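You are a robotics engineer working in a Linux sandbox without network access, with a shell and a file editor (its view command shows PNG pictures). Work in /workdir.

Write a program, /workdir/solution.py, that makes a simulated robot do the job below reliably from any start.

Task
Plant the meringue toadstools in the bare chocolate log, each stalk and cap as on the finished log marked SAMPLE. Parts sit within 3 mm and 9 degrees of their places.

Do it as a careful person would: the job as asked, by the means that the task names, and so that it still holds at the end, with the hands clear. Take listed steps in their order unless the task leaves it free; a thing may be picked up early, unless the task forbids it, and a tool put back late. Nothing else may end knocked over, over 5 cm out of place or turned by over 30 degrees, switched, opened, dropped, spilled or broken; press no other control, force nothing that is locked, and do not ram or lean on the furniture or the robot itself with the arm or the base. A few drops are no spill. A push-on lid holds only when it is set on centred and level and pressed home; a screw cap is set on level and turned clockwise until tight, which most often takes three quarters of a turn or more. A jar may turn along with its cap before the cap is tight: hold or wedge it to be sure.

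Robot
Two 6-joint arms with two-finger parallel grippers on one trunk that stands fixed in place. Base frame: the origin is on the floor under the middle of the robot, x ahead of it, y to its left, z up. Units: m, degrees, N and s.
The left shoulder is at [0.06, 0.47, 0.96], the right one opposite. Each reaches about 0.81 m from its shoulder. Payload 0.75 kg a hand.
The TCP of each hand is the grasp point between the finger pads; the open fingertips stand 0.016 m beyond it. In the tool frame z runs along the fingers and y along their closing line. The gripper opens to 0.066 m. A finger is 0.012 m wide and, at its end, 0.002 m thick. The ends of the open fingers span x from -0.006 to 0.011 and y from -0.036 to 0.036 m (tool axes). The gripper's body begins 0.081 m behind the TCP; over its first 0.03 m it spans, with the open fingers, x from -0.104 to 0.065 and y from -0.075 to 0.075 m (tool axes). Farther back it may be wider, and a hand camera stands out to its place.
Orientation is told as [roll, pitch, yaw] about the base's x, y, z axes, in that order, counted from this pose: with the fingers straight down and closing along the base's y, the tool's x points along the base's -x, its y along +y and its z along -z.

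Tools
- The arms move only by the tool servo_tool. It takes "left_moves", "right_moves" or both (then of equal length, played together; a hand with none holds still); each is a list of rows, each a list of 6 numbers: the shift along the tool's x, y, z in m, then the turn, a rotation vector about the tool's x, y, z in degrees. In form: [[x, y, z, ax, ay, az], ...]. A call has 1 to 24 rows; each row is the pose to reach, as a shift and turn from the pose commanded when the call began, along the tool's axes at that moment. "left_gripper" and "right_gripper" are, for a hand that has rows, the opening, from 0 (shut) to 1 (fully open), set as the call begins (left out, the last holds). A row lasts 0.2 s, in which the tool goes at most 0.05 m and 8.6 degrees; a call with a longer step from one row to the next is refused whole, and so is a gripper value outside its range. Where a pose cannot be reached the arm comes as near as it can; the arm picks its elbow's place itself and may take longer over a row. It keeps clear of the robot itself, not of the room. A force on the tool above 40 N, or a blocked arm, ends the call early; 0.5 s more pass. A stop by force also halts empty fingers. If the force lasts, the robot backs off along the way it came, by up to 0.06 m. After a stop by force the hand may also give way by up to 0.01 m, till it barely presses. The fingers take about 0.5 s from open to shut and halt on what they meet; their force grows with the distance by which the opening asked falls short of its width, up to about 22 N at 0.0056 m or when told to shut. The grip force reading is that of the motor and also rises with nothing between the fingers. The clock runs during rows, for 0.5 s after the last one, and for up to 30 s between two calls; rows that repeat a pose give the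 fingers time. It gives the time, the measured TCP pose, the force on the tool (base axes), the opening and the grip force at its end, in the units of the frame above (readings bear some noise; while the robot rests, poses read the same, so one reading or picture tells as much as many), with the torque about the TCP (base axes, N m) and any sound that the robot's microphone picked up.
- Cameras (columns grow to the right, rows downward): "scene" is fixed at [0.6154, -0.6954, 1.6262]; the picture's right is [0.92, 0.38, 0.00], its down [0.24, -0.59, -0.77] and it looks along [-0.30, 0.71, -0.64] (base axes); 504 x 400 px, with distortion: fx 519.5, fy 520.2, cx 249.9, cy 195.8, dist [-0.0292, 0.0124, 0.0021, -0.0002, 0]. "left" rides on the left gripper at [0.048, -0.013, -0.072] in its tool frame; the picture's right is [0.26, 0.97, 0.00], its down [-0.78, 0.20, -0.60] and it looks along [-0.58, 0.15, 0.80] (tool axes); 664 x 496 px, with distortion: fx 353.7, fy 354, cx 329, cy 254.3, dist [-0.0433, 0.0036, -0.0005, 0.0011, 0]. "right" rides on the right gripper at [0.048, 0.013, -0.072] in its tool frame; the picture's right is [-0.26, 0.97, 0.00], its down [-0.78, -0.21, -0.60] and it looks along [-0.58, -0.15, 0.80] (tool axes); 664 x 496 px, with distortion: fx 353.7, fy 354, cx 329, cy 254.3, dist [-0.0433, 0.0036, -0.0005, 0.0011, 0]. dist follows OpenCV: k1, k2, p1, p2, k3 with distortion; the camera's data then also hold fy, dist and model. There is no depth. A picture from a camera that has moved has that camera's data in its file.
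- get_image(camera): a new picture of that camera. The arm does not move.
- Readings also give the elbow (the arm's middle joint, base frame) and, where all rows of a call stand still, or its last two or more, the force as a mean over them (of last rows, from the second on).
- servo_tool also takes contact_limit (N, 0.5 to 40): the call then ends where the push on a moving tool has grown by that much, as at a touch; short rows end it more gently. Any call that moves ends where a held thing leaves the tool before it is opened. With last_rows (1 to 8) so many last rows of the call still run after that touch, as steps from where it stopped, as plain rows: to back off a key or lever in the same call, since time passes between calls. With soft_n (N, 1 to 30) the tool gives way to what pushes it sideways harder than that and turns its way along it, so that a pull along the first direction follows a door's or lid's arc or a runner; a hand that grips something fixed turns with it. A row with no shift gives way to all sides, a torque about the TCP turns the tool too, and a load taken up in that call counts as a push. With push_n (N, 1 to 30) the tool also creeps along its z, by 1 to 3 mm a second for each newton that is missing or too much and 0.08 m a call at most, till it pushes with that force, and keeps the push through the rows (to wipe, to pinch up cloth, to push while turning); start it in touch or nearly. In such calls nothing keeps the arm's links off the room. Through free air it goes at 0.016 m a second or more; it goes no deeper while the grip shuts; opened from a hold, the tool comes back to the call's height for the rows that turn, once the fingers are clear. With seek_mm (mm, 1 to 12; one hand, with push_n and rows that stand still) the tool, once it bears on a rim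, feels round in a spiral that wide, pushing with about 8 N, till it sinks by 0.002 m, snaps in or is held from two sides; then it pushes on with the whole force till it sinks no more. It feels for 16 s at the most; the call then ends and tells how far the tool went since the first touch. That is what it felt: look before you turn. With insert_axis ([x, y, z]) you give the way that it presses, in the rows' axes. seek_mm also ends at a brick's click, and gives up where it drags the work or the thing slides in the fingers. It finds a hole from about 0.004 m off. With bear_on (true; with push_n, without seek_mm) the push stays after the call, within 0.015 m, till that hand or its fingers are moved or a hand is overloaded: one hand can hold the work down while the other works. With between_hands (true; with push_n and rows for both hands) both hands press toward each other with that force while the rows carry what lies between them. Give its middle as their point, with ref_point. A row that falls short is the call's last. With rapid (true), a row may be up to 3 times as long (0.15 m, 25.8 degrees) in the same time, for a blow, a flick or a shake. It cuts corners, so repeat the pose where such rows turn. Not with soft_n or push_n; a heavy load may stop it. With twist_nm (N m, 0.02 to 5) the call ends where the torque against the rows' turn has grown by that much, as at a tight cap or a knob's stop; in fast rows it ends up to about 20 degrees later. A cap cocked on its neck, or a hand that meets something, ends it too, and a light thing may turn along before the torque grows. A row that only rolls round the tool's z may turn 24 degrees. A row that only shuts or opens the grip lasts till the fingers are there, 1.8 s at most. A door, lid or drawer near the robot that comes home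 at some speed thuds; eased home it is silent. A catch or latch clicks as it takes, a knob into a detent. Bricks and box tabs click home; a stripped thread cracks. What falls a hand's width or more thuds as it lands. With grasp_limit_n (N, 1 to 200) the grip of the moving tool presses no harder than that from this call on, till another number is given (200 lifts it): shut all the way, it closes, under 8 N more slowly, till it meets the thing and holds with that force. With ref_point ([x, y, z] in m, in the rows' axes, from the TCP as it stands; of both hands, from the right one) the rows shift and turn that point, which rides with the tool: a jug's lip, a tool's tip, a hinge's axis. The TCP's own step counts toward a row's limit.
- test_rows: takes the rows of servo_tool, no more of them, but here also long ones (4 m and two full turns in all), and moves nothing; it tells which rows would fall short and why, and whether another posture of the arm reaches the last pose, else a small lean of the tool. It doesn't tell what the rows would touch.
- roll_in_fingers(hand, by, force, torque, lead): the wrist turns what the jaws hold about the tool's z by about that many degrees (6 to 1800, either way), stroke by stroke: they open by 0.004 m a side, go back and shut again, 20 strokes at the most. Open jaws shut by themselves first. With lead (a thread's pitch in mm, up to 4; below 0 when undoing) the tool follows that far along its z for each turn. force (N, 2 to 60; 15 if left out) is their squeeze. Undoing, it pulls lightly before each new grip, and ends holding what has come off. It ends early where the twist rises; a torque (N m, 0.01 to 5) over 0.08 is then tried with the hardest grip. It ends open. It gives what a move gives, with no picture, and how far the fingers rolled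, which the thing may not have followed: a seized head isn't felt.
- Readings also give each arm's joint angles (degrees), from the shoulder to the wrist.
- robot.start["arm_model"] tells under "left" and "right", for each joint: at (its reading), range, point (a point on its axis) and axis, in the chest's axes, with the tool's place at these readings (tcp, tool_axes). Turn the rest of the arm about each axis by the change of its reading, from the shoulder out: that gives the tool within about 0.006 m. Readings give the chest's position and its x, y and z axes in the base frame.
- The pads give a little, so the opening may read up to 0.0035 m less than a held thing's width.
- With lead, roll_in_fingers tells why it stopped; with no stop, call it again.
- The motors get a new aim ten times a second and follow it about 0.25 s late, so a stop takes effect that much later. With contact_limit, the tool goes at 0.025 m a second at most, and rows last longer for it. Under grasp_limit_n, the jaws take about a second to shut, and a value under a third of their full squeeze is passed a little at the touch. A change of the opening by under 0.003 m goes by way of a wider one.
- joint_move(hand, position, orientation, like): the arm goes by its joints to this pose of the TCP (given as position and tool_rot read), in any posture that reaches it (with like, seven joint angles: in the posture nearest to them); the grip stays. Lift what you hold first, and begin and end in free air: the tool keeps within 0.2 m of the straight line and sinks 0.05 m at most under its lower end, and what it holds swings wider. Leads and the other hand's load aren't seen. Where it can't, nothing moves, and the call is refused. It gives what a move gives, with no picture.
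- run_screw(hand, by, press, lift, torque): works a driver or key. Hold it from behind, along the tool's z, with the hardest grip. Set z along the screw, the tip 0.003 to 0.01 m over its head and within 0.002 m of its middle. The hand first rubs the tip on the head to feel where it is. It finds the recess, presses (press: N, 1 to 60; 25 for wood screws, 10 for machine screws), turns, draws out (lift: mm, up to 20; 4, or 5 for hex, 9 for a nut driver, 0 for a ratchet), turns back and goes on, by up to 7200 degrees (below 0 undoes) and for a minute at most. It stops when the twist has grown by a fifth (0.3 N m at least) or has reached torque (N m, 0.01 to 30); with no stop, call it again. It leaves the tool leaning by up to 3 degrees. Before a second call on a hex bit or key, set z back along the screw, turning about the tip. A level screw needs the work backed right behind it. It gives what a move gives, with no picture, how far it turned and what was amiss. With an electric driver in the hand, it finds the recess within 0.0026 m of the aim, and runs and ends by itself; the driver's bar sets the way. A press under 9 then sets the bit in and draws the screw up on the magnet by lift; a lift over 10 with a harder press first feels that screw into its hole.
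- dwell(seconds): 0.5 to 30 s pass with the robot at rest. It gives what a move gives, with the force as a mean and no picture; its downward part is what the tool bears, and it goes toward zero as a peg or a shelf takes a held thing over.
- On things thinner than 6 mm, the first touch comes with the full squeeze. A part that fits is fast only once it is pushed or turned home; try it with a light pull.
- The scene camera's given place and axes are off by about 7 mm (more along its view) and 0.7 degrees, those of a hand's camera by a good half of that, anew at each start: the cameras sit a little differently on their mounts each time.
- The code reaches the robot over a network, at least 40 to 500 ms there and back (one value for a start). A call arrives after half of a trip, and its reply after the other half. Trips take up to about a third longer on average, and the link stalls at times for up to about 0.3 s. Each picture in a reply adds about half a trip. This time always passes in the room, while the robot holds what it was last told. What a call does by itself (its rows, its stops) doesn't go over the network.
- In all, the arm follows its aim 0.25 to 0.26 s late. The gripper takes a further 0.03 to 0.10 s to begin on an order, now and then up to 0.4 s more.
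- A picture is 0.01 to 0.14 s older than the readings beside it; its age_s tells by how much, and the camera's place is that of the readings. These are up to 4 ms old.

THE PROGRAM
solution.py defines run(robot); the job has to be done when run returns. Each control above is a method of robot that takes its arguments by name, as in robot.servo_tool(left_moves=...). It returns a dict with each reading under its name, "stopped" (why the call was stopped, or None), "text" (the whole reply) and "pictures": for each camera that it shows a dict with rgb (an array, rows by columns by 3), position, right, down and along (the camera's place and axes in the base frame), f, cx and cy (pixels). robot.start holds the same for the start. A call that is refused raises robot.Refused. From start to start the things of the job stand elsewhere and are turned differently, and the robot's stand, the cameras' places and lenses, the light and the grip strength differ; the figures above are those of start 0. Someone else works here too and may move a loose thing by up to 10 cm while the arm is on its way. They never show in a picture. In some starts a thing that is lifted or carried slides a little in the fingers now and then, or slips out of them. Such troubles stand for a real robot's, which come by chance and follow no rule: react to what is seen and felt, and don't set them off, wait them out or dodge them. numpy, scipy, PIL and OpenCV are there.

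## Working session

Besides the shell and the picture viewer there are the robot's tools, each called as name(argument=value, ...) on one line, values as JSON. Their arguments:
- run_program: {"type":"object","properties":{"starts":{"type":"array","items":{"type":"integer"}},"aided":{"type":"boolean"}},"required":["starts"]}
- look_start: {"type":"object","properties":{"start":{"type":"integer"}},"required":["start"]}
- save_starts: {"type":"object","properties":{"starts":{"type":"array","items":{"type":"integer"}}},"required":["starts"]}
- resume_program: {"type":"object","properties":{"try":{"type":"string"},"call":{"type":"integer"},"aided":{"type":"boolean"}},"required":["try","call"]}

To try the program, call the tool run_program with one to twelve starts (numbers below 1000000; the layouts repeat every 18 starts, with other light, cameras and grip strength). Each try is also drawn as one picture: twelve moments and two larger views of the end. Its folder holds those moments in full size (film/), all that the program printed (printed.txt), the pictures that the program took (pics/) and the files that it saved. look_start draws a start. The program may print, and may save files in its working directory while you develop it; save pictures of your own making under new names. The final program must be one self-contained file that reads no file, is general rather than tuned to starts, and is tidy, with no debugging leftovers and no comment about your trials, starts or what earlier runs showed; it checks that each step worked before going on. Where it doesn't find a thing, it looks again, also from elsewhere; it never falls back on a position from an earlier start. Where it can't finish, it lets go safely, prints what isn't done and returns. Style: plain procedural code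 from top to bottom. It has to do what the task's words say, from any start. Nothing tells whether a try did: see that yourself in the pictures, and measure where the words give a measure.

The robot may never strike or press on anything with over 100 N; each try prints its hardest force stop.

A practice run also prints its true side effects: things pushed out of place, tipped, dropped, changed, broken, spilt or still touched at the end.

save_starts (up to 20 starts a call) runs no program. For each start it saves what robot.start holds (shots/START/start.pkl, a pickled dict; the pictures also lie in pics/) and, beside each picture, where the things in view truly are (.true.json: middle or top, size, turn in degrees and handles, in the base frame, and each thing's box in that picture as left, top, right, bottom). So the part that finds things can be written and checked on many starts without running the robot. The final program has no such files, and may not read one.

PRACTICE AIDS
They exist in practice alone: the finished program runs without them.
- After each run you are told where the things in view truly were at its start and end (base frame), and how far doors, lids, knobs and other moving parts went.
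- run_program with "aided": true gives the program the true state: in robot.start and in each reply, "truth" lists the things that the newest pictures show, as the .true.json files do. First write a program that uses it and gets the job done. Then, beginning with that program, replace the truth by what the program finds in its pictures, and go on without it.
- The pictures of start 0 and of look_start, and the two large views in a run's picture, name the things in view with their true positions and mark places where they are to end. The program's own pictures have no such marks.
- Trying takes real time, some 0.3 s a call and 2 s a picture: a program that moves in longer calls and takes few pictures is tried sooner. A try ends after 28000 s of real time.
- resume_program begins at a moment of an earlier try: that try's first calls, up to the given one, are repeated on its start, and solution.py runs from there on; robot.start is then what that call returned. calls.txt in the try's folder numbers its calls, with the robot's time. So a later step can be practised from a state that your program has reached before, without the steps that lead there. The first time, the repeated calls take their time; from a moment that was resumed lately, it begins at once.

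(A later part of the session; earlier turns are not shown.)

```bash
cd /workdir; cat parts/55_parts.py parts/60_plan.py
```

```text
# ---------------------------------------------------------------- parts

SUNK = HOLE_DEPTH - 0.0005      # so much of a planted stalk is hidden
LYING = 92                      # the lean of a stalk on its side


def solids(kind, where, sunk=0.0):
    """The part's convex pieces, without so much of its foot as is sunk in a hole."""
    return [apply(where, np.maximum(piece, [-1, -1, sunk])) for piece in SHAPES[kind]]


def middle(kind, where):
    return apply(where, UP * STALKS.get(kind, CAP_HEIGHT) / 2)


def seeing(views, place, count=5):
    """The nearest views that show the place clear of the fingers."""
    clear = [view for view in views if length(view["camera"][:3, 3] - place) < 0.5
             and np.isfinite(sample(tones(view), project(view, place[None]), np.nan)).all()]
    return sorted(clear, key=lambda view: length(view["camera"][:3, 3] - place))[:count]


def shift_grid(reach, step, heights=(0.0,)):
    steps = np.arange(-round(reach / step), round(reach / step) + 1) * step
    return np.stack(np.meshgrid(steps, steps, heights), -1).reshape(-1, 3)


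def best_match(views, kind, guess, shifts=np.zeros((1, 3)), sunk=0.0, band=0.0025):
    """The shift of the guess whose outline best parts the part's colour from its surroundings: contrast and pose."""
    contrasts = [np.zeros((len(shifts), 0))]
    for view in views:
        points, normals = outline(view, solids(kind, guess, sunk), 30)
        if len(points):
            deep, inner, outer = (sample(likeness(view, kind), project(view, points + shifts[:, None] + d * normals), np.nan)
                                  for d in (-0.005, -0.002, band))
            contrasts.append((deep + inner) / 2 - outer)
    score = mean_seen(np.hstack(contrasts), 1, damping=8)
    return score.max(), shifted(guess, shifts[score.argmax()])


def fit_part(views, kind, guess, spread, sunk=0.0):
    def edges(view, where, reach):
        return edges_across(view, *outline(view, solids(kind, where, sunk), 80), reach, kind)

    nearest = min(length(view["camera"][:3, 3] - guess[:3, 3]) for view in views)
    return fit_edges(views, edges, guess, spread, (int(np.clip(1.5 / nearest, 6, 14)), 6, 4, 3))


def refit(views, kind, guess, reach, spread, sunk=0.0):
    """A part's pose within reach of the guess, and a score: a part that is truly there gets about 1.3 to 2."""
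    contrast, where = best_match(views, kind, guess, shift_grid(reach, 0.002), sunk)
    if contrast < 0.15:
        return guess, 0.0
    where, share = fit_part(views, kind, where, spread, sunk)
    return where, share + best_match(views, kind, where, sunk=sunk)[0]


def best_fits(views, kind, guesses, shifts, count, sunk=0.0):
    """Poses and scores that the most promising of these guesses lead to."""
    rough = sorted((best_match(views, kind, guess, shifts, sunk, band=0.0035) for guess in guesses), key=lambda match: -match[0])
    finer = [best_match(views, kind, guess, shift_grid(0.006, 0.002, (-0.002, 0, 0.002)), sunk)[1] for _, guess in rough[:count]]
    return [refit(views, kind, guess, 0, np.r_[0.004, 0.004, 0.003, [0.15] * 3], sunk) for guess in finer]


def attitudes(tilts, step):
    """Every way of leaning by these tilts, all round in that step (degrees)."""
    return [turn([0, 0, yaw]) @ turn([0, np.radians(tilt), 0])
            for tilt in tilts for yaw in np.radians(np.arange(0, 360, step if tilt % 180 else 360))]


def resting(kind, spot, attitude=np.eye(3)):
    """The part's pose in that attitude, its middle over the spot and its lowest point as high as the spot."""
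    where = pose(attitude)
    return shifted(where, spot - middle(kind, where) * [1, 1, 0] - np.vstack(solids(kind, where))[:, 2].min() * UP)


def part_at(job, views, kind, spot, ways):
    """The best fit of that kind of part resting near the spot in one of these ways."""
    heights = np.unique(np.round(surface(job, spot + shift_grid(0.016, 0.016)) - spot[2], 3))
    fits = best_fits(views, kind, [resting(kind, spot, way) for way in ways], shift_grid(0.012, 0.004, heights), 4)
    parts = [loose_part(job, kind, *fit) for fit in fits]
    return max((part for part in parts if -0.008 < part["float"] < 0.005), key=lambda part: part["score"], default=dict(parts[0], score=0))


def loose_part(job, kind, where, score):
    """A part's record. 'float' is how far it seems to hover over what it rests on, 'sunk' how deep it is in a hole."""
    if lean(where) < 7:
        where = shifted(upright(middle(kind, where)), -middle(kind, np.eye(4)))
    x, y, z = apply(inverse(job["log"]), where[:3, 3])
    if length(HOLES[:, :2] - [x, y]).min() < 0.012 and z < 0.08:
        return {"kind": kind, "pose": where, "score": score, "float": 0, "sunk": np.clip(LOG[2] - z - 0.0005, 0, SUNK)}
    return {"kind": kind, "pose": where, "score": score, "float": room(job, np.vstack(solids(kind, where)))[0].min(), "sunk": 0}


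def find_parts(job, views, kinds, area, thorough=False):
    """Parts of these kinds in that area of the table that aren't known yet; if thorough, also those that lie askew."""
    if kinds[0] in STALKS:
        ways = attitudes((0, LYING), 15) + attitudes((45, 65, 115, 135) * thorough, 30)
    else:
        ways = attitudes((0,) + (20, 40, 65, 150, 180) * thorough, 45)
    ground = TABLE + surface(job, TABLE)[..., None] * UP
    layer = mean_seen(from_above(views, kinds[0], ground + 0.012 * UP), damping=0.4)
    blobs = ndimage.gaussian_filter(layer, 1) - ndimage.gaussian_filter(layer, 7)
    peaks = np.argwhere((blobs == ndimage.maximum_filter(blobs, 5)) & (blobs > 0.17) & area)
    known, found = standing(job), []
    for cell in sorted(map(tuple, peaks), key=lambda cell: -blobs[cell])[:24]:
        centre = ground[cell] + 0.012 * UP
        near = seeing(views, centre, 4)
        if len(near) >= min(len(views), 2) and all(distance_to(part, centre) > 0.004 for part in known + found):
            best = max((part_at(job, near, kind, ground[cell], ways) for kind in kinds), key=lambda part: part["score"])
            least = 1.62 if remote(job, centre) else 1.4 if thorough else 1.25
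            if best["score"] > least and is_new(known + found, best):
                found.append(best)
    return found


def remote(job, place):
    """Far from the board and the bare log, a doubtful find is more likely some other thing."""
    return all(beyond_edge(size, where, place) > 0.25 for size, where in slabs(job) if where is not job["sample"])


def is_new(known, part):
    return all(distance_to(other, middle(part["kind"], part["pose"])) > 0.003 for other in known)


def distance_to(part, points):
    """About how far the points lie outside the part."""
    kind, local = part["kind"], apply(inverse(part["pose"]), points)
    height, side, along = STALKS.get(kind, CAP_HEIGHT), length(local[..., :2]), local[..., 2]
    if kind in STALKS:
        side = side - np.interp(along, [0.012, height - 0.012, height], [STALK_RADIUS, 0.0075, 0.005])
    else:
        side = side - CAPS[kind] * np.interp(along, [0.008, 0.013, height], [1, 0.9, 0.45])
    return box_distance(np.stack([side, np.abs(along - height / 2) - height / 2], -1))


def box_distance(beyond):
    return length(np.maximum(beyond, 0)) + np.minimum(np.moveaxis(beyond, -1, 0).copy().max(0), 0)


def seat(log, hole, stalk=None):
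    """Where a stalk stands in that hole or, given that stalk's kind, where the cap sits on it."""
    rise = STALKS[stalk] - SOCKET_DEPTH if stalk else 0
    return pose(place=apply(log, HOLES[hole] + (rise - HOLE_DEPTH) * UP))


def toadstool(log, slot):
    """The slot's stalk and cap as they are meant to be on that log."""
    return [{"kind": slot["stalk"], "pose": seat(log, slot["hole"])},
            {"kind": slot["cap"], "pose": seat(log, slot["hole"], slot["stalk"])}]


def in_place(kind, where, meant):
    """Whether a part is at its place, as nearly as the pictures can tell."""
    miss = middle(kind, where) - middle(kind, meant)
    return bool(length(miss[:2]) < 0.004 and abs(miss[2]) < 0.003 and lean(where) < 9)


def at_seat(views, kind, meant):
    """Pose and score of such a part at its place, where it may sit properly or be caught askew."""
    proper = refit(views, kind, meant, 0.004, np.r_[0.0015, 0.0015, 0.0006, [0.015] * 3], SUNK * (kind in STALKS))
    mouth, inside = (HOLE_DEPTH, 0.002) if kind in STALKS else (SOCKET_DEPTH, 0.006)
    guesses = [pose(way, meant[:3, 3] + mouth * UP - inside * way[:, 2]) for way in attitudes((0, 20, 40), 45)]
    caught = [(where, score) for where, score in best_fits(views, kind, guesses, shift_grid(0.004, 0.004), 3)
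              if score > proper[1] + 0.1 and (lean(where) > 9 or length(gap(meant, where)[:2]) > 0.005)]
    return max(caught, key=lambda fit: fit[1], default=proper)


def read_toadstools(views, log):
    """For each hole of the log the stalk and cap that the pictures show best: contrast, stalk, cap."""
    return [max((best_match(seeing(views, middle(cap, where), 6), cap, where, shift_grid(0.002, 0.002))[0], stalk, cap)
                for stalk in STALKS for cap in CAPS for where in [seat(log, hole, stalk)])
            for hole in range(len(HOLES))]


# ---------------------------------------------------------------- room for the hand

def lattice(low, high, step):
    axes = [np.linspace(a, b, int((b - a) / step) + 2) for a, b in zip(low, high)]
    return np.stack(np.meshgrid(*axes), -1).reshape(-1, 3)


# Points all over the gripper's rail, its two camera housings and the wrist, and over one finger.
BODY = np.vstack([lattice((-0.027, -0.076, -0.106), (0.024, 0.076, -0.08), 0.018),
                  lattice((0.04, -0.024, -0.092), (0.066, 0.024, -0.068), 0.016),
                  lattice((-0.105, -0.028, -0.135), (-0.05, 0.028, -0.098), 0.02),
                  lattice((-0.035, -0.028, -0.22), (0.028, 0.028, -0.115), 0.03)])
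FINGER_POINTS = np.vstack([FINGER[0][:4] + s * (FINGER[0][4:] - FINGER[0][:4]) for s in np.linspace(0, 1, 10) ** 1.3] + [FINGER[1]])


def hand_points(opening):
    finger = FINGER_POINTS + [0, opening / 2, 0]
    return np.vstack([finger, finger * [1, -1, 1], BODY])


def slabs(job):
    return [(size, job[log]) for log in ("log", "sample") for size in (PLATE, LOG)] + [(BOARD, board) for board in job["boards"]]


def standing(job):
    """Everything small that the hand could knock over."""
    on_logs = [toadstool(job["sample"], slot) + toadstool(job["log"], slot)[:slot["planted"]] for slot in job["slots"]]
    return sum(on_logs, job["parts"])


def beyond_edge(size, where, points):
    """How far the points lie outside a slab, seen from above."""
    return box_distance(np.abs(apply(inverse(where), points * [1, 1, 0] + where[2, 3] * UP)[..., :2]) - np.array(size[:2]) / 2)


def surface(job, points):
    """The height of the table, the board or a log under each point."""
    return np.max([np.where(beyond_edge(size, where, points) < 0, where[2, 3] + size[2], job["level"]) for size, where in slabs(job)], 0)


def room(job, points, skip=None):
    """The points' distances from the table, board and logs, and from the small things on them, up to 3 cm."""
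    firm, frail = np.minimum(points[..., 2] - job["level"], 0.03), np.full(points.shape[:-1], 0.03)
    for size, where in slabs(job):
        low = points[..., 2] < where[2, 3] + size[2] + 0.03
        beyond = np.abs(apply(inverse(where), points[low]) - size[2] / 2 * UP) - np.array(size) / 2
        firm[low] = np.minimum(firm[low], box_distance(beyond))
    for part in standing(job):
        near = length(points - part["pose"][:3, 3]) < STALKS.get(part["kind"], 0.025) + 0.03
        if part is not skip and near.any():
            frail[near] = np.minimum(frail[near], distance_to(part, points[near]))
    return firm, frail


def table_cells(points):
    cells = np.round((points[..., :2] - TABLE[0, 0, :2]) / CELL).astype(int)
    return tuple(np.moveaxis(np.clip(cells, 0, np.array(TABLE.shape[:2]) - 1), -1, 0))


def free_spots(job, skip=None):
    """Well-spread places on the table or the board where a part can be set down, the roomiest first."""
    spots = TABLE[job["level ground"]]
    spots[:, 2] = surface(job, spots)
    space = np.min([beyond_edge(PLATE, job[log], spots) for log in ("log", "sample")], 0) + 0.015
    for part in job["parts"]:
        if part is not skip:
            space = np.minimum(space, length((spots - middle(part["kind"], part["pose"]))[:, :2]))
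    chosen = []
    while len(chosen) < 20 and space.max(initial=0) > 0.05:
        chosen.append(spots[space.argmax()])
        space[length(spots - chosen[-1]) < 0.05] = 0
    return chosen


# ---------------------------------------------------------------- choosing grips

HEADINGS = np.array([upright([0, 0, 0], a) for a in np.radians(np.arange(0, 360, 10))])
LOWEST_TIP = {"short": 0.015, "tall": 0.02} | dict.fromkeys(CAPS, 0.0022)      # over the part's base
PAD = np.array([0.0032, 0, 0.016])                                             # middle of the fingertips
CAP_RIM = 0.0055                                                               # where a cap is widest
RELEASE_PLAY = 0.008            # by how much the fingers open to let go
SHORT_OF_SEAT = 0.0015          # a part is let go so far over its seat
EXTRA_MOVE = 4                  # costs are in points; an easy move has about one
EASE = 0.002                    # by how much a move under way may cut into the margins that it was planned with


def side_grip(kind, tilt, depth, cost):
    """A grip across the part: the fingers tilted from its axis and reaching past that by the depth."""
    axes, pad = hand_axes(0, tilt), PAD - depth * UP
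    height = LOWEST_TIP[kind] - ((FINGER[0][:4] - pad) @ axes[2]).min()
    if kind in CAPS and abs(tilt) > 60:
        height = CAP_RIM
    return {"pose": pose(axes, UP * height - axes @ pad), "width": 2 * CAPS.get(kind, STALK_RADIUS), "cost": cost}


def end_grip(kind, side):
    """A grip on both ends of a stalk."""
    axes = np.c_[[0, side, 0], side * UP, [1, 0, 0]]
    return {"pose": pose(axes, middle(kind, np.eye(4)) - axes @ (PAD - 0.004 * UP)), "width": STALKS[kind], "cost": 4}


def grips_for(part):
    """Grips that suit the way the part rests; each one's pose is the tool's in the part's frame."""
    kind = part["kind"]
    if kind in STALKS and lean(part["pose"]) > 45:
        tilts = (-50, -45, -40, -35, 45, 50, 55, 60, *range(70, 131, 10), *range(-130, -69, 10))
        return [side_grip(kind, tilt, 0.0038, 0.5) for tilt in tilts] + [end_grip(kind, side) for side in (1, -1)]
    if lean(part["pose"]) > 45:
        return [side_grip(kind, tilt, 0.004, 0.5) for tilt in range(-180, 180, 5)]
    tilts = range(0 if lean(part["pose"]) < 25 else -30, 61, 5)
    return [side_grip(kind, tilt, 0.002 if kind in CAPS else 0.007, ((tilt - 15) / 35) ** 2) for tilt in tilts]


def squared(where):
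    """The same part's pose, turned about its axis so that its y axis is level."""
    axis = where[:3, 2]
    level = unit(np.cross(UP, axis)) if abs(axis[2]) < 0.999 else unit(np.cross(axis, [1, 0, 0]))
    return pose(np.c_[np.cross(level, axis), level, axis], where[:3, 3])


def tool_options(job, arm, where, grips, ease):
    """For each grip on a part at that pose, the tool poses all round it and how hard they are for the arm."""
    tools = (squared(where) @ HEADINGS @ np.array(grips)[:, None]).reshape(-1, 4, 4)
    raised = tools + np.outer([0, 0, 0.025, 0], [0, 0, 0, 1])
    lowest = (tools[:, 2, :3] @ BODY.T).min(1) + tools[:, 2, 3]
    usable = (stretch(arm, raised) < STRETCH - 0.004 + 3 * ease) & (tools[:, 2, 2] < -0.35) & (lowest > job["level"] + 0.004)
    cost = np.full(len(tools), np.inf)
    if usable.any():
        q, allowed = rough_posture(arm, tools[usable])
        effort = (4 * ramp(stretch(arm, raised[usable]), 0.55, STRETCH) ** 2 + (q[:, 3] / 1.5) ** 2 + (q[:, 5] / 2) ** 2
                  + ramp(q[:, 4], 0.6, 0.3) + 2 * ramp(q[:, 4], 1.85, 2.1))
        cost[usable] = np.where(allowed & rough_posture(arm, raised[usable])[1], effort, np.inf)
    return list(zip(tools.reshape(len(grips), -1, 4, 4), cost.reshape(len(grips), -1)))


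def best_tool(job, tools, cost, opening, ease, skip=None, seen_high=0.0):
    """The easiest of these tool poses that has room, also on the way down to it: its cost and the pose, or None."""
    hand = hand_points(opening)
    doubt = np.interp(hand[:, 2], [-0.08, 0.016], [0.005, 0])
    best = (np.inf, None)
    for k in np.argsort(cost):
        if not cost[k] < best[0]:
            break
        points = apply(tools[k], hand) + (np.array([0, 0.012, 0.025]) - seen_high)[:, None, None] * UP
        if (points[0, :, 2] - doubt).min() > job["level"] - ease:
            firm, frail = (distance - doubt for distance in room(job, points, skip))
            if firm.min() > 0.0008 - ease / 2 and frail.min() > 0.002 - ease:
                crowding = (4 * np.exp(-frail.min() / 0.005) + 2 * np.exp(-firm[:, hand[:, 2] < -0.02].min() / 0.005)
                            + 3 * job["clutter"][table_cells(points[0, -len(BODY):])].any())
                best = min(best, (cost[k] + crowding, tools[k]), key=lambda option: option[0])
    return best


def leaving(job, arm, where, ease):
    """The easiest tool pose that has the held part at that pose: its cost and the pose, or None."""
    options = tool_options(job, arm, where, [inverse(arm["load"]["pose"])], ease)[0]
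    return best_tool(job, *options, arm["load"]["width"] + RELEASE_PLAY, ease)


def cheapest(plans):
    return min(filter(None, plans), key=lambda plan: plan["cost"], default=None)


def plan_move(job, part, goal, ease, skip, limit=np.inf):
    """The easiest way for one hand to take the part to the goal, or None if there is none under the limit."""
    grips, options, best = grips_for(part), [], None
    for arm in job["arms"].values():
        failures = job["failures"].count((arm["hand"], part["kind"]))
        ends = [tool_options(job, arm, where, [grip["pose"] for grip in grips], ease) for where in (part["pose"], goal["pose"])]
        for grip, takes, gives in zip(grips, *ends):
            cost = grip["cost"] + failures * job["chance"].uniform(0, 3)
            options.append((cost + takes[1].min() + gives[1].min(), cost, arm, grip, takes, gives))
    for least, cost, arm, grip, takes, gives in sorted(options, key=lambda option: option[0]):
        if not least < limit:
            break
        cost += best_tool(job, *gives, grip["width"] + RELEASE_PLAY, ease, skip)[0]
        for play, pinch in ((0.014, 0), (0.008, 1)):
            if cost + pinch + takes[1].min() < limit:
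                opening = grip["width"] + play
                taking, tool = best_tool(job, *takes, opening, ease, skip, np.clip(part["float"], -0.002, 0.002))
                if cost + pinch + taking < limit:
                    limit = cost + pinch + taking
                    best = {"cost": limit, "part": part, "goal": goal, "arm": arm, "grip": grip, "tool": tool,
                            "opening": opening, "ease": ease}
    return best


def slot_goal(job, slot, kind):
    """A goal tells where a part is let go, and from how much higher it has to be lowered straight."""
    part = toadstool(job["log"], slot)[kind in CAPS]
    return {"pose": shifted(part["pose"], SHORT_OF_SEAT * UP), "slot": slot,
            "depth": (SOCKET_DEPTH if kind in CAPS else HOLE_DEPTH) - SHORT_OF_SEAT}


def spot_goal(where):
    return {"pose": where, "depth": 0.0, "slot": None}


def on_log(job, part):
    return beyond_edge(LOG, job["log"], middle(part["kind"], part["pose"])) < 0.003


def plan_relay(job, part, goal, ease, limit=np.inf):
    """A move to a free spot from which the part is easier to take on: upright if possible, else lying a better way."""
    kind, spots, fallen, best = part["kind"], free_spots(job, part), lean(part["pose"]) > 45, None
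    stages = [(upright(spot), goal, EXTRA_MOVE, 8 if fallen or on_log(job, part) else np.inf) for spot in spots]
    if fallen:
        # A cap that is let go on its edge topples onto its base.
        ways, drop = (attitudes((LYING,), 45), 0) if kind in STALKS else (attitudes((60, 70), 45), 0.008)
        stages += [(resting(kind, spot + drop * UP, way), spot_goal(upright(spot)), 3 * EXTRA_MOVE, np.inf)
                   for way in ways for spot in spots]
    for rest, onward, extra, stranded in stages:
        first = limit > extra + 2 and plan_move(job, part, spot_goal(rest), ease, part, limit - extra)
        if first:
            then = onward and plan_move(job, dict(part, pose=rest, float=0), onward, ease, part, limit - extra - first["cost"])
            cost = first["cost"] + extra + (then["cost"] if then else stranded)
            if cost < limit:
                best, limit = dict(first, cost=cost), cost - 0.5
    return best


def plan_clearing(job, ease):
    """A move that takes a stray part off the log, the topmost first; or None."""
    strays = [part for part in job["parts"] if on_log(job, part)]
    for part in sorted(strays, key=lambda part: -middle(part["kind"], part["pose"])[2]):
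        goals = [slot_goal(job, slot, kind) for _, slot, kind in wanted(job) if kind == part["kind"]]
        plan = plan_relay(job, part, goals[0] if goals else None, ease)
        if plan:
            return plan
    return None


def wanted(job):
    """The parts still to be planted: rank, slot and kind. Low things come first, as they stand in nobody's way."""
    return [(2 * step + (slot["stalk"] == "tall"), slot, kind) for slot in job["slots"]
            for step, kind in enumerate((slot["stalk"], slot["cap"])) if step >= slot["planted"]]


def pairings(job, kind, ease):
    """Which loose part of that kind best goes to which slot: rank, part, goal and the plan of a direct move."""
    needs = [(rank, slot_goal(job, slot, kind)) for rank, slot, other in wanted(job) if other == kind]
    parts = [part for part in job["parts"] if part["kind"] == kind]
    plans = [[plan_move(job, part, goal, ease, part) for _, goal in needs] for part in parts]
    costs = [[(min(plan["cost"], 11) if plan else 12) + 100 * max(0, 1.45 - part["score"]) for plan in row]
             for row, part in zip(plans, parts)]
    return [(needs[n][0], parts[p], needs[n][1], plans[p][n])
            for p, n in zip(*linear_sum_assignment(np.reshape(costs, (len(parts), len(needs)))))]


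def next_plan(job):
    """The next move toward the finished log, with narrower margins where there is no other way; or None."""
    for ease in (0, EASE, 2 * EASE):
        clearing = plan_clearing(job, ease)
        if clearing:
            return clearing
        for rank in sorted({rank for rank, _, _ in wanted(job)}):
            kinds = sorted({kind for other, _, kind in wanted(job) if other == rank})
            pairs = [pair[1:] for kind in kinds for pair in pairings(job, kind, ease)
                     if pair[0] == rank and pair[2]["slot"]["planted"] == rank // 2]
            best = cheapest(plan for _, _, plan in pairs)
            if best is None or best["cost"] > 2 * EXTRA_MOVE:
                for part, goal, _ in pairs:
                    best = plan_relay(job, part, goal, ease, best["cost"] if best else np.inf) or best
            if best:
                return best
    return None
```

```bash
cd /workdir; cat parts/70_survey.py parts/75_scene.py
```

```text
# ---------------------------------------------------------------- survey

# For the left hand, mirrored for the right: x, y, z, heading, tilt.
SURVEY = np.array([(0.26, 0.44, 1.16, 10, -8), (0.42, 0.44, 1.13, 0, 0), (0.40, 0.38, 1.14, -85, 0), (0.44, 0.28, 1.09, -10, 22),
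                   (0.42, 0.20, 1.12, -35, 5), (0.34, 0.18, 1.12, 45, 0), (0.25, 0.16, 1.15, 0, -5), (0.30, 0.08, 1.08, -50, 22),
                   (0.40, 0.12, 1.12, -85, 15), (0.47, 0.12, 1.08, -40, 36)])
VARIATIONS = np.array([(0, 0, 0, 0, 0), (-0.02, 0.02, 0, 18, -4), (0.01, -0.02, 0, -18, 4)])
PARKING = (0.27, 0.52, 1.17, 0, 0)


def station(arm, x, y, z, heading, tilt):
    side = np.sign(arm["shoulder"][1])
    return within_reach(arm, pose(hand_axes(side * heading, tilt), [x, side * y, z]))


def sweep(robot, arm, goal):
    return follow(robot, arm, sweep_to(arm, arm["q"], posture_for(arm, goal)))


def survey(job):
    """Pictures of the whole table by one hand after the other, each time from somewhat different places."""
    robot, views = job["robot"], []
    for arm in job["arms"].values():
        for place in SURVEY + VARIATIONS[job["surveys"] % len(VARIATIONS)]:
            sweep(robot, arm, station(arm, *place))
            views.append(take_view(robot, arm))
        sweep(robot, arm, station(arm, *PARKING))
    job["surveys"] += 1
    return views


# ---------------------------------------------------------------- taking stock

def mark_marble(job, view):
    view["marble"] = silhouette(view, [block(BOARD, board) for board in job["boards"]], margin=4)
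    return view


def look(job, arm):
    return mark_marble(job, take_view(job["robot"], arm))


def hidden(view, covers, margin=4):
    """The view with whatever these solids cover left out."""
    result = {key: view[key] for key in ("arm", "q", "camera", "opening", "rgb", "focal", "centre", "dist", "marble")}
    result["tones"] = np.where(silhouette(view, covers, margin)[..., None] > 0, np.nan, tones(view)).astype(np.float16)
    return result


def unobscured(job, view, place):
    """The view without the things that stand in front of that place."""
    eye = view["camera"][:3, 3]
    front = [part for part in standing(job) for spot in [middle(part["kind"], part["pose"])]
             if length((spot - place)[:2]) > 0.025 and length((spot - eye)[:2]) < length((place - eye)[:2])]
    return hidden(view, [piece for part in front for piece in solids(part["kind"], part["pose"])])


def find_fixtures(job, views):
    """Note the board and the table's level; returns the two logs' poses, or fewer if they aren't seen."""
    logs = [fit_slab(views, "dark", PLATE, guess, load=LOG) for guess in find_slabs(views, "dark", PLATE, job["level"], 2)]
    if len(logs) == 2:
        job["level"] = np.mean([log[2, 3] for log in logs])
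        job["boards"] = [fit_slab(views, "pale", BOARD, guess) for guess in find_slabs(views, "pale", BOARD, job["level"], 1)]
    for view in views:
        mark_marble(job, view)
    return logs


def read_sample(job, views, logs):
    """Tell the finished log from the bare one and note what belongs in each hole; False if that isn't clear."""
    readings = [(read_toadstools(views, log @ upright([0, 0, 0], yaw)), k, yaw) for k, log in enumerate(logs) for yaw in (0, np.pi)]
    toadstools, k, yaw = max(readings, key=lambda reading: sum(contrast for contrast, _, _ in reading[0]))
    if min(toadstools)[0] < 0.25:
        return False
    job["sample"], job["log"] = logs[k] @ upright([0, 0, 0], yaw), facing(views, logs[1 - k])
    job["slots"] = [{"hole": hole, "stalk": stalk, "cap": cap, "planted": 0} for hole, (_, stalk, cap) in enumerate(toadstools)]
    print("sample:", ", ".join("%s on %s" % (cap, stalk) for _, stalk, cap in toadstools))
    return True


def follow_logs(job, logs):
    """Take over the logs' new poses: each is the nearer one, and faces the way it did."""
    before = [job["log"], job["sample"]]
    logs = min(logs, logs[::-1], key=lambda pair: sum(length(gap(old, new)[:3]) for old, new in zip(before, pair)))
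    job["log"], job["sample"] = (new @ upright([0, 0, 0], np.pi * (old[:3, 0] @ new[:3, 0] < 0)) for old, new in zip(before, logs))


def slot_views(job, views, slot):
    place = seat(job["log"], slot["hole"], slot["stalk"])[:3, 3]
    return [unobscured(job, view, place) for view in seeing(views, place, 6)]


def exposure(view, part):
    """The share of the part's outline that the view shows."""
    points = outline(view, solids(part["kind"], part["pose"]), 30)[0]
    return np.isfinite(sample(tones(view), project(view, points), np.nan)).mean()


def close_views(job, views, slot):
    """Two more pictures of the slot, from either side and as steeply as the nearer arm can, if the views show it badly."""
    top = toadstool(job["log"], slot)[slot["planted"] > 1]
    if sum(exposure(view, top) for view in slot_views(job, views, slot)) > 3:
        return []
    place, more = middle(top["kind"], top["pose"]), []
    arm = min(job["arms"].values(), key=lambda arm: length(arm["shoulder"] - place))
    take_turn(job, arm)
    for side in (-35, 35):
        axes = [hand_axes(bearing(arm, place) + side, tilt) for tilt in range(0, 41, 5)]
        tools = [pose(way, place - 0.15 * way[:, 2]) for way in axes]
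        tool = next((tool for tool in tools if stretch(arm, tool) < STRETCH - 0.01), within_reach(arm, tools[-1]))
        follow(job["robot"], arm, route(job, arm, tool, hand_points(arm["opening"])))
        more.append(look(job, arm))
    return more


def inspect_slot(job, views, slot):
    """Count what sits properly in the slot; what sits there badly, or is of the wrong kind, is a loose part."""
    near, slot["planted"] = slot_views(job, views, slot), 0
    for step, kinds in ((1, CAPS), (0, STALKS)):
        meant = toadstool(job["log"], slot)[step]
        where, score, kind = max(((*at_seat(near, kind, meant["pose"]), kind) for kind in kinds),
                                 key=lambda fit: fit[1] + 0.15 * (fit[2] == meant["kind"]))
        if score > 1.2:
            right = kind == meant["kind"] and in_place(kind, where, meant["pose"])
            slot["planted"] = step + right
            if not right:
                job["parts"].append(loose_part(job, kind, where, score))
            return


def map_table(job, views):
    """Where the table or the board is flat and empty, and where things stand that are no part of the job."""
    known = [block(*slab) for slab in slabs(job)] + [piece for part in standing(job) for piece in solids(part["kind"], part["pose"])]
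    grid = TABLE + job["level"] * UP
    wood = from_above(views, "wood", grid, 0.6)
    for view, layer in zip(views, wood):
        layer[sample(silhouette(view, known, margin=8), project(view, grid)) > 0] = np.nan
    foreign = np.isfinite(wood).any(0) & ~(wood > 0.4).any(0) & (TABLE[..., 0] > 0.4)
    job["clutter"] = ndimage.binary_dilation(ndimage.binary_opening(foreign, iterations=2), iterations=3)
    # Whatever lies between things that rest on the table is table too, and not the floor beyond its edge.
    feet = np.vstack([block(*slab) for slab in slabs(job)] + [middle(part["kind"], part["pose"]) for part in job["parts"]])
    table = cv2.fillConvexPoly(np.zeros(TABLE.shape[:2], np.uint8), cv2.convexHull(np.int32(table_cells(feet)[::-1]).T.copy()), 1)
    level = ndimage.binary_erosion((table > 0) & ~job["clutter"], iterations=5)
    for board in job["boards"]:
        level &= np.abs(beyond_edge(BOARD, board, TABLE)) > 0.028
    job["level ground"] = level & (TABLE[..., 0] < 0.5)


def take_stock(job, views):
    """Work out from a survey what is planted and where the loose parts are."""
    job["parts"] = []
    for slot in sorted(job["slots"], key=lambda slot: seat(job["log"], slot["hole"])[0, 3]):
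        inspect_slot(job, views, slot)
    for kinds in FAMILIES:
        needed = sum(kind in kinds for _, _, kind in wanted(job)) - sum(part["kind"] in kinds for part in job["parts"])
        if needed > 0:
            found = find_parts(job, views, kinds, TABLE[..., 0] < 0.7)
            job["parts"] += [part for part in found if part["score"] > 1.5]
            if sum(part["score"] > 1.5 for part in found) < needed:
                job["parts"] += find_parts(job, views, kinds, TABLE[..., 0] < 0.7, thorough=True)
            job["parts"] += [part for part in found if is_new(job["parts"], part)]
    map_table(job, views)
    job["sure"] = True


def get_to_know(job, views):
    """Add a survey to the views, calibrate the hands on them, read the sample and take stock; True if all that worked."""
    robot, arms = job["robot"], job["arms"]
    sweep(robot, arms["right"], station(arms["right"], *PARKING))
    latest = survey(job)
    views += latest
    fingers_seen = [calibrate_fingers(arm, [view for view in views if view["arm"] is arm]) for arm in arms.values()]
    for arm in arms.values():
        learn_wood(arm, [view for view in latest if view["arm"] is arm])
    job["level"] = table_level(calibrate(arms, views))
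    logs = find_fixtures(job, latest)
    if not (all(fingers_seen) and len(logs) == 2 and read_sample(job, latest, logs)):
        return False
    take_stock(job, latest)
    return True


def look_again(job):
    for arm in job["arms"].values():
        park(job, arm)
    views = survey(job)
    logs = find_fixtures(job, views)
    if len(logs) == 2:
        follow_logs(job, logs)
    for slot in job["slots"]:
        views += close_views(job, views, slot)
    take_stock(job, views)
```

```bash
cd /workdir; cat parts/80_handle.py parts/90_main.py; cat drv.py
```

```text
# ---------------------------------------------------------------- moving the hands

def set_opening(job, arm, opening, **options):
    options[arm["hand"] + "_gripper"] = float(np.clip(opening / FULL_OPENING, 0, 1))
    send(job["robot"], arm, [arm["aim"]] * 5, **options)


def at_height(arm, tool, height):
    return within_reach(arm, shifted(tool, max(height - tool[2, 3], 0) * UP))


def clearance(job, points):
    return min(distance.min() for distance in room(job, points))


def route(job, arm, goal, points):
    """Motor angles up, across and down to the goal, no higher than the things on the way demand."""
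    for height in np.arange(0.09 if job["sure"] else 0.14, 0.21, 0.025):
        rise = line_to(arm, arm["q"], at_height(arm, true_tool(arm), job["level"] + height), 0.025)
        above = posture_for(arm, at_height(arm, goal, job["level"] + height))
        across = sweep_to(arm, rise[-1], above)
        passed = np.array([apply(true_tool(arm, q), points) for q in across])
        over_clutter = job["clutter"][table_cells(passed[:, :len(FINGER_POINTS)])].any()
        if clearance(job, passed) > 0.02 and (height > 0.135 or not over_clutter):
            break
    return rise + across + line_to(arm, above, goal, 0.025)


def park(job, arm):
    if not arm["parked"]:
        follow(job["robot"], arm, route(job, arm, station(arm, *PARKING), hand_points(arm["opening"])))
        arm["parked"] = True


def take_turn(job, arm):
    """Only one hand is out at a time."""
    for other in job["arms"].values():
        if other is not arm:
            park(job, other)
    arm["parked"] = False


def glide(job, arm, *goals, step=0.008):
    path = [arm["q"]]
    for goal in goals:
        path += line_to(arm, path[-1], goal, step)
    return follow(job["robot"], arm, path[1:])


def lookout(job, tool, points, least):
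    """A pose drawn up and back from the tool pose so that the camera sees what is there, and one as high right over it."""
    for height in least + np.arange(0, 0.08, 0.01):
        back = (height + 0.015 * tool[2, 0]) / tool[2, 2] * tool[:3, 2] - 0.015 * tool[:3, 0]
        passed = apply(tool, points) + np.linspace(back, height * UP, 4)[:, None]
        if clearance(job, passed) > 0.01 and passed[..., 2].min() > job["level"] + 0.066:
            break
    return shifted(tool, back), shifted(tool, height * UP)


def approach(job, arm, tool, points, least):
    """Go to the lookout for that tool pose; returns the pose over it, or None if stopped."""
    take_turn(job, arm)
    back, over = lookout(job, tool, points, least)
    return None if follow(job["robot"], arm, route(job, arm, within_reach(arm, back), points)) else over


# ---------------------------------------------------------------- picking

GRIP_FORCE = 12
PINCH = pose(place=PAD - 0.005 * UP)


def aligned(reference, where):
    """The same part's pose, spun about its axis to be most like the reference."""
    return pose(swing(reference[:3, 2], where[:3, 2]) @ reference[:3, :3], where[:3, 3])


def resting_spread(where):
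    """How unsure a known part's pose is; one that stands flat can't be tilted."""
    return np.r_[0.003, 0.003, 0.0012, [0.005 if lean(where) < 1 else 0.06] * 3]


def intruded(job, view, place):
    """Whether the view shows a part near the place that wasn't there before. Each place sets this off only once."""
    if any(length(place - other) < 0.01 for other in job["alarms"]):
        return False
    rest = hidden(view, [piece for part in standing(job) for piece in solids(part["kind"], part["pose"])], 10)
    found = any(find_parts(job, [rest], kinds, length((TABLE - place)[..., :2]) < 0.06) for kinds in FAMILIES)
    job["alarms"] += [place] * found
    return found


def pick(job, plan):
    """Take up the planned part; returns what went wrong, if anything did."""
    arm, part, tool = plan["arm"], plan["part"], plan["tool"]
    kind, planned, views = part["kind"], part["pose"], []
    over = approach(job, arm, tool, hand_points(plan["opening"]), 0.05)
    if over is None:
        return "the arm was stopped"
    set_opening(job, arm, plan["opening"])
    for rise in (0.018, 0.003):
        views.append(unobscured(job, look(job, arm), middle(kind, planned)))
        where, score = refit(views, kind, part["pose"], 0.008, resting_spread(planned), part["sunk"])
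        if score < 1.0:
            return "things have been moved"
        part["pose"] = aligned(planned, where)
        if len(views) == 1 and intruded(job, views[0], middle(kind, planned)):
            return "things have been moved"
        if length(middle(kind, where) - middle(kind, planned)) > 0.006:
            return "it isn't quite where it was"
        tool = part["pose"] @ inverse(planned) @ plan["tool"]
        if glide(job, arm, *[over][len(views) - 1:], shifted(tool, rise * UP), step=0.012):
            return "the arm was stopped"
    if not settle(job["robot"], arm, tool, PAD, 0.0008, 0.001):
        return "the hand doesn't get there"
    set_opening(job, arm, 0, grasp_limit_n=GRIP_FORCE)
    if not -0.0065 < arm["opening"] - plan["grip"]["width"] < 0.003:
        set_opening(job, arm, plan["opening"])
        return "the fingers didn't close on it"
    held = aligned(inverse(plan["grip"]["pose"]), inverse(true_tool(arm)) @ part["pose"])
    held[1, 3] -= (held @ plan["grip"]["pose"] @ PINCH)[1, 3]
    job["parts"] = [other for other in job["parts"] if other is not part]
    arm["load"] = {"kind": kind, "gripped": held, "pose": held, "width": plan["grip"]["width"], "home": tool}
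    glide(job, arm, shifted(tool, 0.025 * UP))
    return None


def in_hand(view, load, margin):
    """The held part's pose in the tool frame, and a score.

    It may have slid, or swivelled between the pads; such a pose is believed if it fits better by the margin.
    """
    kind, gripped = load["kind"], load["gripped"]
    own = dict(view, camera=inverse(view["arm"]["tool_in_camera"]))

    def edges(_, where, reach):
        return edges_across(own, *outline(own, solids(kind, where), 80), reach)

    def fit(swivel, slide, offset):
        guess, lever = PINCH @ pose(turn([0, swivel, 0])) @ inverse(PINCH) @ gripped, np.eye(6)
        lever[:3, 3:] = -cross_matrix(guess[:3, 3] - PINCH[:3, 3])
        spread = lever @ np.diag(np.r_[slide, 0.0006, slide, 0.03, 0.04, 0.03] ** 2) @ lever.T
        where, share = fit_edges([own], edges, guess, spread, (14, 8, 4, 3), shifted(guess, offset))
        return aligned(gripped, where), share + best_match([own], kind, where)[0] / 2 - 0.42 * abs(swivel) ** 0.5

    where, score = fit(0, 0.001, np.zeros(3))
    if score < 1.15 or slid(gripped, where):
        offsets = 0.005 * np.array([(0, 0, 0), (-1, 0, 0), (1, 0, 0), (0, 0, -1), (0, 0, 1)])
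        moved = max((fit(swivel, 0.003, offset) for swivel in np.linspace(-0.65, 0.65, 11) for offset in offsets),
                    key=lambda option: option[1])
        if moved[1] > score + margin or slid(gripped, where):
            return moved
    return where, score


def slid(before, after, shift=0.0025, angle=0.1):
    step = gap(PINCH, after @ inverse(before) @ PINCH)
    return length(step[:3]) > shift or length(step[3:]) > angle


def holding(job, arm):
    """Whether the part is still between the fingers; if they have closed further, they get time to shut."""
    if 0.005 < arm["opening"] < arm["load"]["width"] - 0.0065:
        set_opening(job, arm, 0)
    return arm["opening"] > 0.005


def with_load(arm):
    """Points all over the hand and the part in it."""
    return np.vstack([hand_points(arm["opening"]), *solids(arm["load"]["kind"], arm["load"]["pose"])])


# ---------------------------------------------------------------- placing

def locate_goal(job, views, kind, goal):
    """The goal's pose as these close views show it, or None if it isn't there or isn't free."""
    slot, where = goal["slot"], goal["pose"]
    if slot is None:
        place = middle(kind, where)
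        ground = place * [1, 1, 0] + surface(job, place) * UP + shift_grid(0.024, 0.006)
        plain = sample(np.maximum(likeness(views[0], "wood"), likeness(views[0], "pale")), project(views[0], ground), np.nan)
        return None if len(views) == 1 and (mean_seen(1 - plain) > 0.6 or intruded(job, views[0], place)) else where
    stalk = seat(job["log"], slot["hole"])
    if kind in STALKS:
        empty = [other["hole"] for other in job["slots"] if not other["planted"]]
        log = fit_log(views, job["log"], empty, np.r_[0.002, 0.002, 0.001, 0.004, 0.004, 0.008])
        _, _, offsets, weights, _ = rim_edges(views[0], log, [slot["hole"]], 4)
        seen, found = seat(log, slot["hole"]), (weights * (np.abs(offsets) < 2)).sum() > 0.35 * max(len(weights), 10)
    else:
        seen, score = at_seat(views, slot["stalk"], stalk)
        found = score > 1.2 and lean(seen) < 9
    top = where[:3, 3] - stalk[:3, 3]
    return upright(apply(seen, top)) if found and length(gap(stalk, seen)[:3]) < 0.006 else None


def bring(job, arm, goal, ease):
    """Line the held part up over the goal and lower it there; returns what went wrong, if anything did."""
    load, depth, views = arm["load"], goal["depth"], []
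    kind, planned = load["kind"], load["pose"]
    tool = leaving(job, arm, goal["pose"], ease)[1]
    if tool is None:
        return "no way to get there"
    over = approach(job, arm, tool, with_load(arm), depth + 0.03)
    if over is None or not holding(job, arm):
        return "the arm was stopped"
    for rise in (0.014, 0.005):
        view = look(job, arm)
        held, score = in_hand(view, load, 0.08)
        if score > 0.75:
            load["pose"] = held
        elif goal["slot"]:
            return "it isn't seen in the fingers"
        if slid(planned, load["pose"]):
            load["gripped"] = load["pose"]
            return "it slid in the fingers"
        views.append(hidden(unobscured(job, view, goal["pose"][:3, 3]), solids(kind, true_tool(arm) @ load["pose"])))
        load["target"] = locate_goal(job, views, kind, goal)
        if load["target"] is None:
            job["sure"] = False
            return "things have been moved"
        tool = aligned(tool @ load["pose"], load["target"]) @ inverse(load["pose"])
        if glide(job, arm, *[over][len(views) - 1:], shifted(tool, (depth + rise) * UP), step=0.012):
            return "the arm was stopped"
    trouble = lower(job, arm, tool, depth) or lodged(job, arm, depth)
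    if trouble:
        glide(job, arm, shifted(true_tool(arm), (depth + 0.012) * UP))
    return trouble


def lower(job, arm, tool, depth):
    """Settle the held part just over its goal and take it down; returns what went wrong, if anything did."""
    robot, foot = job["robot"], arm["load"]["pose"][:3, 3]
    height = aim = apply(tool, foot)[2]
    above = dipped(arm, posture_for(arm, shifted(tool, depth * UP)), foot, height + depth + 0.004)
    if not settle(robot, arm, true_tool(arm, above), foot, 0.0006, 0.002):
        return "the hand doesn't get there"
    for distance in (depth + 0.004, 0.002):
        way = dipped(arm, arm["q"], foot, aim) - arm["q"]
        if follow(robot, arm, [arm["q"] + s * way for s in eased(distance, 0.003)], learn=False):
            return "the arm was stopped"
        short = apply(true_tool(arm), foot)[2] - height
        if short < 0.0015:
            break
        aim -= min(short, 0.003)
    return None if short < (0.0035 if depth else 0.008) else "it didn't go in"


def lodged(job, arm, depth):
    """A part that has met a rim on its way down is pushed askew in the fingers; look for that."""
    load = arm["load"]
    if not depth:
        return None
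    buried = [apply(load["target"], np.minimum(SHAPES[load["kind"]][0], [1, 1, depth]))] if load["kind"] in STALKS else []
    held, score = in_hand(hidden(look(job, arm), buried), load, 0.12)
    return "it didn't go in" if score < 0.45 or slid(load["pose"], held, 0.003, 0.3) else None


def let_go(job, arm):
    """Open the fingers and draw them up clear of the part."""
    set_opening(job, arm, arm["load"]["width"] + RELEASE_PLAY)
    arm["load"], tool = None, true_tool(arm)
    back, over = lookout(job, tool, hand_points(arm["opening"]), 0.04)
    glide(job, arm, shifted(tool, 0.012 * UP), over, back, step=0.012)


def confirm(job, arm, load, slot):
    """Look whether the part that was let go has stayed there, and note it."""
    view, kind = unobscured(job, look(job, arm), load["target"][:3, 3]), load["kind"]
    if slot is None:
        where, score = refit([view], kind, load["target"], 0.012, resting_spread(load["target"]))
        job["parts"].append(loose_part(job, kind, where, score))
        return score > 1.15
    meant = shifted(load["target"], -SHORT_OF_SEAT * UP)
    where, score = at_seat([view], kind, meant)
    slot["planted"] += 1
    return score > 1.3 and in_place(kind, where, meant)


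def resting_goals(job, arm, ease):
    """Free spots where the held part can be set down, the easiest first."""
    load, spots = arm["load"], free_spots(job)
    rests = [(0, upright(spot)) for spot in spots]
    rests += [(5, resting(load["kind"], spot, way)) for spot in spots for way in attitudes((LYING,), 60) if load["kind"] in STALKS]
    costs = [extra + leaving(job, arm, where, ease)[0] for extra, where in rests]
    return [spot_goal(rests[k][1]) for k in np.argsort(costs) if np.isfinite(costs[k])]


def deliver(job, arm, goal, ease):
    """Take the held part to its goal, or failing that to a free spot; returns what went wrong, if anything did."""
    load, others, misses = arm["load"], [], 0
    for _ in range(12):
        trouble = bring(job, arm, goal, ease) if holding(job, arm) else None
        if not holding(job, arm):
            arm["load"] = None
            return "it slipped out of the fingers"
        if trouble is None:
            let_go(job, arm)
            return None if confirm(job, arm, load, goal["slot"]) else "it didn't stay where it was put"
        print(name_of(load["kind"]) + ":", trouble)
        misses += {"it slid in the fingers": 0, "no way to get there": 2, "things have been moved": 2}.get(trouble, 1)
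        if misses >= 2:
            job["failures"].append((arm["hand"], load["kind"]))
            others, misses = others or resting_goals(job, arm, ease), 0
            if not others:
                break
            goal = others.pop(0)
    return "it has to be put back"


def put_back(job, arm):
    """Let the held part go where it was picked up."""
    home = shifted(arm["load"]["home"], 0.002 * UP)
    over = approach(job, arm, home, with_load(arm), 0.04) if holding(job, arm) else None
    if over is not None:
        glide(job, arm, over, home)
    if over is not None or not holding(job, arm):
        let_go(job, arm)


# ---------------------------------------------------------------- the job

MOST_MOVES, MOST_SURVEYS = 50, 16


def name_of(kind):
    return kind + (" cap" if kind in CAPS else " stalk")


def guarded(job, step, *arguments):
    """Run a step. If it breaks off, as on a refused call or a useless picture, all that was known is in doubt."""
    try:
        return step(job, *arguments)
    except Exception as fault:
        print("%s broke off: %r" % (step.__name__, fault))
        job["sure"] = False
        return None


def carry_out(job, plan):
    """One move of one part. After any trouble but a slight shift, all that was known is in doubt."""
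    arm, kind = plan["arm"], plan["part"]["kind"]
    trouble = pick(job, plan) or deliver(job, arm, plan["goal"], plan["ease"] + EASE)
    if trouble:
        print(name_of(kind) + ":", trouble)
        job["sure"] &= trouble == "it isn't quite where it was"
        job["failures"].append((arm["hand"], kind))


def empty_hands(job):
    """Put back any part that is still held; True if the hands are then empty."""
    for arm in 3 * list(job["arms"].values()):
        if arm["load"]:
            guarded(job, put_back, arm)
    return not any(arm["load"] for arm in job["arms"].values())


def plant_all(job):
    """Plant part by part until a fresh survey shows the log complete, or nothing more can be done."""
    idle_surveys = 1
    for _ in range(MOST_MOVES):
        plan = guarded(job, next_plan) if job["sure"] else None
        finished = idle_surveys and job["sure"] and not wanted(job)
        if plan:
            guarded(job, carry_out, plan)
            idle_surveys = 0
            if not empty_hands(job):
                return
        elif finished or idle_surveys > len(VARIATIONS) or job["surveys"] >= MOST_SURVEYS:
            return
        else:
            guarded(job, look_again)
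            idle_surveys += 1


def run(robot):
    job = {"robot": robot, "arms": {hand: make_arm(robot, hand) for hand in HANDS}, "surveys": 0,
           "boards": [], "failures": [], "alarms": [], "chance": np.random.default_rng(0)}
    views = []
    if not any(guarded(job, get_to_know, views) for _ in VARIATIONS):
        print("not done: the two logs couldn't be made out, so nothing was planted")
        return
    views.clear()
    plant_all(job)
    for arm in job["arms"].values():
        guarded(job, park, arm)
    for _, slot, kind in wanted(job):
        print("not done: the %s for hole %d" % (name_of(kind), slot["hole"] + 1))
    if not wanted(job):
        print("all five toadstools are planted as on the sample" if job["sure"] else "not done: the last check of the log")
"""dev driver: records calls, prints debug lines, saves the job before each move."""
import sys; sys.path.insert(0,'/workdir')
import dev, rec, pickle, time, os, traceback
from dev import *
np.set_printoptions(precision=1,suppress=True,linewidth=200)
R=[None]; LINES=[]
def dbg(*a):
    r=R[0]; n=len(r.log) if hasattr(r,'log') else r.i
    LINES.append('[%d t=%.0f] '%(n,T())+' '.join(str(x) for x in a))
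    open('debug.txt','a').write(LINES[-1]+'\n')
def T():
    r=R[0]; L=r.log if hasattr(r,'log') else r.L[:r.i]
    for e in L[::-1]:
        if 't' in e[2]: return e[2]['t']
    return 0
def hook(name,before=None,after=None):
    f=getattr(dev,name)
    def g(*a,**k):
        if before: before(*a,**k)
        t=time.process_time(); r=f(*a,**k)
        if after: after(r,time.process_time()-t,*a,**k)
        return r
    g.__name__=name; setattr(dev,name,g)
def save(job,*a):
    r=R[0]
    if hasattr(r,'log'): pickle.dump({k:v for k,v in job.items() if k!='robot'},open('job_%d.pkl'%(len(r.log)-1),'wb'))
def showparts(job):
    for p in job['parts']: dbg('   part',p['kind'],middle(p['kind'],p['pose'])*1000,'lean %.0f score %.2f float %.1f'%(lean(p['pose']),p['score'],p['float']*1000))
    dbg('   planted',[s['planted'] for s in job['slots']],'log',job['log'][:3,3]*1000,'level %.1f'%(job['level']*1000))
def showplan(pl,dt,job):
    if pl is None: dbg('no plan (%.0fs)'%dt); return
    p,g=pl['part'],pl['goal']; t=pl['tool']
    dbg('PLAN %s at %s lean %.0f -> %s by %s cost %.1f ease %.0f tilt %.0f open %.0f (%.0fs)'%(p['kind'],middle(p['kind'],p['pose'])*1000,lean(p['pose']),
        'hole %d'%g['slot']['hole'] if g['slot'] else 'spot %s lean %.0f'%(g['pose'][:3,3]*1000,lean(g['pose'])),pl['arm']['hand'],pl['cost'],pl['ease']*1000,np.degrees(np.arccos(-t[2,2])),pl['opening']*1000,dt))
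S=np.r_[[1000]*3,[57.3]*3]; EV=[]
def note(tag,**k):
    import copy
    r=R[0]; EV.append(dict(tag=tag,call=(len(r.log) if hasattr(r,'log') else r.i)-1,**copy.deepcopy(k)))
def install():
    dev.print=lambda *a:(print(*a),dbg('PRINT',*a))
    hook('next_plan',save,showplan)
    def loud(name):
        f=getattr(dev,name)
        def g(*a,**k):
            try: return f(*a,**k)
            except Exception:
                dbg(traceback.format_exc()); raise
        g.__name__=name; setattr(dev,name,g)
    for n in('next_plan','carry_out','look_again','get_to_know','put_back'): loud(n)
    hook('take_stock',None,lambda r,dt,job,v:(dbg('stock (%.0fs)'%dt),showparts(job)))
    hook('in_hand',None,lambda r,dt,v,load,m:(note('in_hand',res=r[0],load=load,who=sys._getframe(2).f_code.co_name),dbg('  in_hand',gap(PINCH,r[0]@inverse(load['gripped'])@PINCH)*S,'score %.2f open %.1f (%.1fs)'%(r[1],v['opening']*1000,dt))))
    hook('locate_goal',None,lambda r,dt,job,v,k,g:(note('goal',res=r,kind=k,goal=g,n=len(v)),dbg('  goal',None if r is None else gap(g['pose'],r)[:3]*1000,'(%.1fs)'%dt)))
    N=[0]
    def cnt():
        r=R[0]; return len(r.log) if hasattr(r,'log') else r.i
    hook('settle',lambda *a:N.__setitem__(0,cnt()),lambda r,dt,robot,arm,goal,p,*a:dbg('  settle',r,'calls',cnt()-N[0],gap(true_tool(arm)@pose(place=p),goal@pose(place=p))*S))
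    hook('lower',None,lambda r,dt,job,arm,tool,d:dbg('  lower',r,gap(tool@arm['load']['pose'],true_tool(arm)@arm['load']['pose'])*S,'tilt %.0f'%np.degrees(np.arccos(-tool[2,2]))))
    hook('lodged',None,lambda r,dt,*a:r and dbg('  lodged',r))
    hook('intruded',None,lambda r,dt,*a:(r or dt>3) and dbg('  intruded',r,'(%.1fs)'%dt))
    hook('pick',None,lambda r,dt,job,pl:dbg('  pick',r,'open %.1f'%(pl['arm']['opening']*1000)))
    hook('confirm',None,lambda r,dt,*a:dbg('  confirm',r))
    def rf(r,dt,views,kind,guess,*a):
        who=sys._getframe(2).f_code.co_name
        if who in('pick','confirm','locate_goal'):
            note(who,res=r,kind=kind,guess=guess,n=len(views))
            dbg('  fit[%s]'%who,kind,(middle(kind,r[0])-middle(kind,guess))*1000,'lean %.1f score %.2f'%(lean(r[0]),r[1]))
    hook('refit',None,rf); hook('at_seat',None,rf)
def inject(count):
    """practice only: let the part fall during some carries"""
    import zlib
    rng=np.random.default_rng(zlib.crc32(os.getcwd().encode())); when=set(rng.choice(11,count,replace=False).tolist()); st={'n':-1,'armed':False}
    d=dev.deliver; f=dev.follow
    def deliver(job,*a):
        st['n']+=1; st['armed']=st['n'] in when; st['job']=job; return d(job,*a)
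    def follow(robot,arm,path,learn=True):
        if st['armed'] and arm['load']:
            st['armed']=False; k=int(rng.integers(1,len(path))); f(robot,arm,path[:k],False)
            dbg('DROP',arm['load']['kind'],'at',true_tool(arm)[:3,3]*1000)
            dev.set_opening(st['job'],arm,0.066); dev.set_opening(st['job'],arm,0); return 'dropped'
        return f(robot,arm,path,learn)
    dev.deliver=deliver; dev.follow=follow
def main(robot,resume=None,drops=0):
    robot=R[0]=rec.Rec(robot); install(); t0=time.time()
    if drops: inject(drops)
    try:
        if resume is None: dev.run(robot)
        else:
            job=pickle.load(open(resume,'rb')); job['robot']=robot; [hold_here(robot,note_readings(a,robot.start if a['hand']+'_position' in robot.start else robot.dwell(seconds=0.5)) or a) for a in job['arms'].values()]; dev.finish(job) if hasattr(dev,'finish') else dev.plant_all(job)
    except Exception:
        dbg(traceback.format_exc()); raise
    finally:
        robot.save(); pickle.dump(EV,open('events.pkl','wb')); dbg('END real %.0fs cpu %.0fs'%(time.time()-t0,time.process_time())); print(LINES[-1])
```

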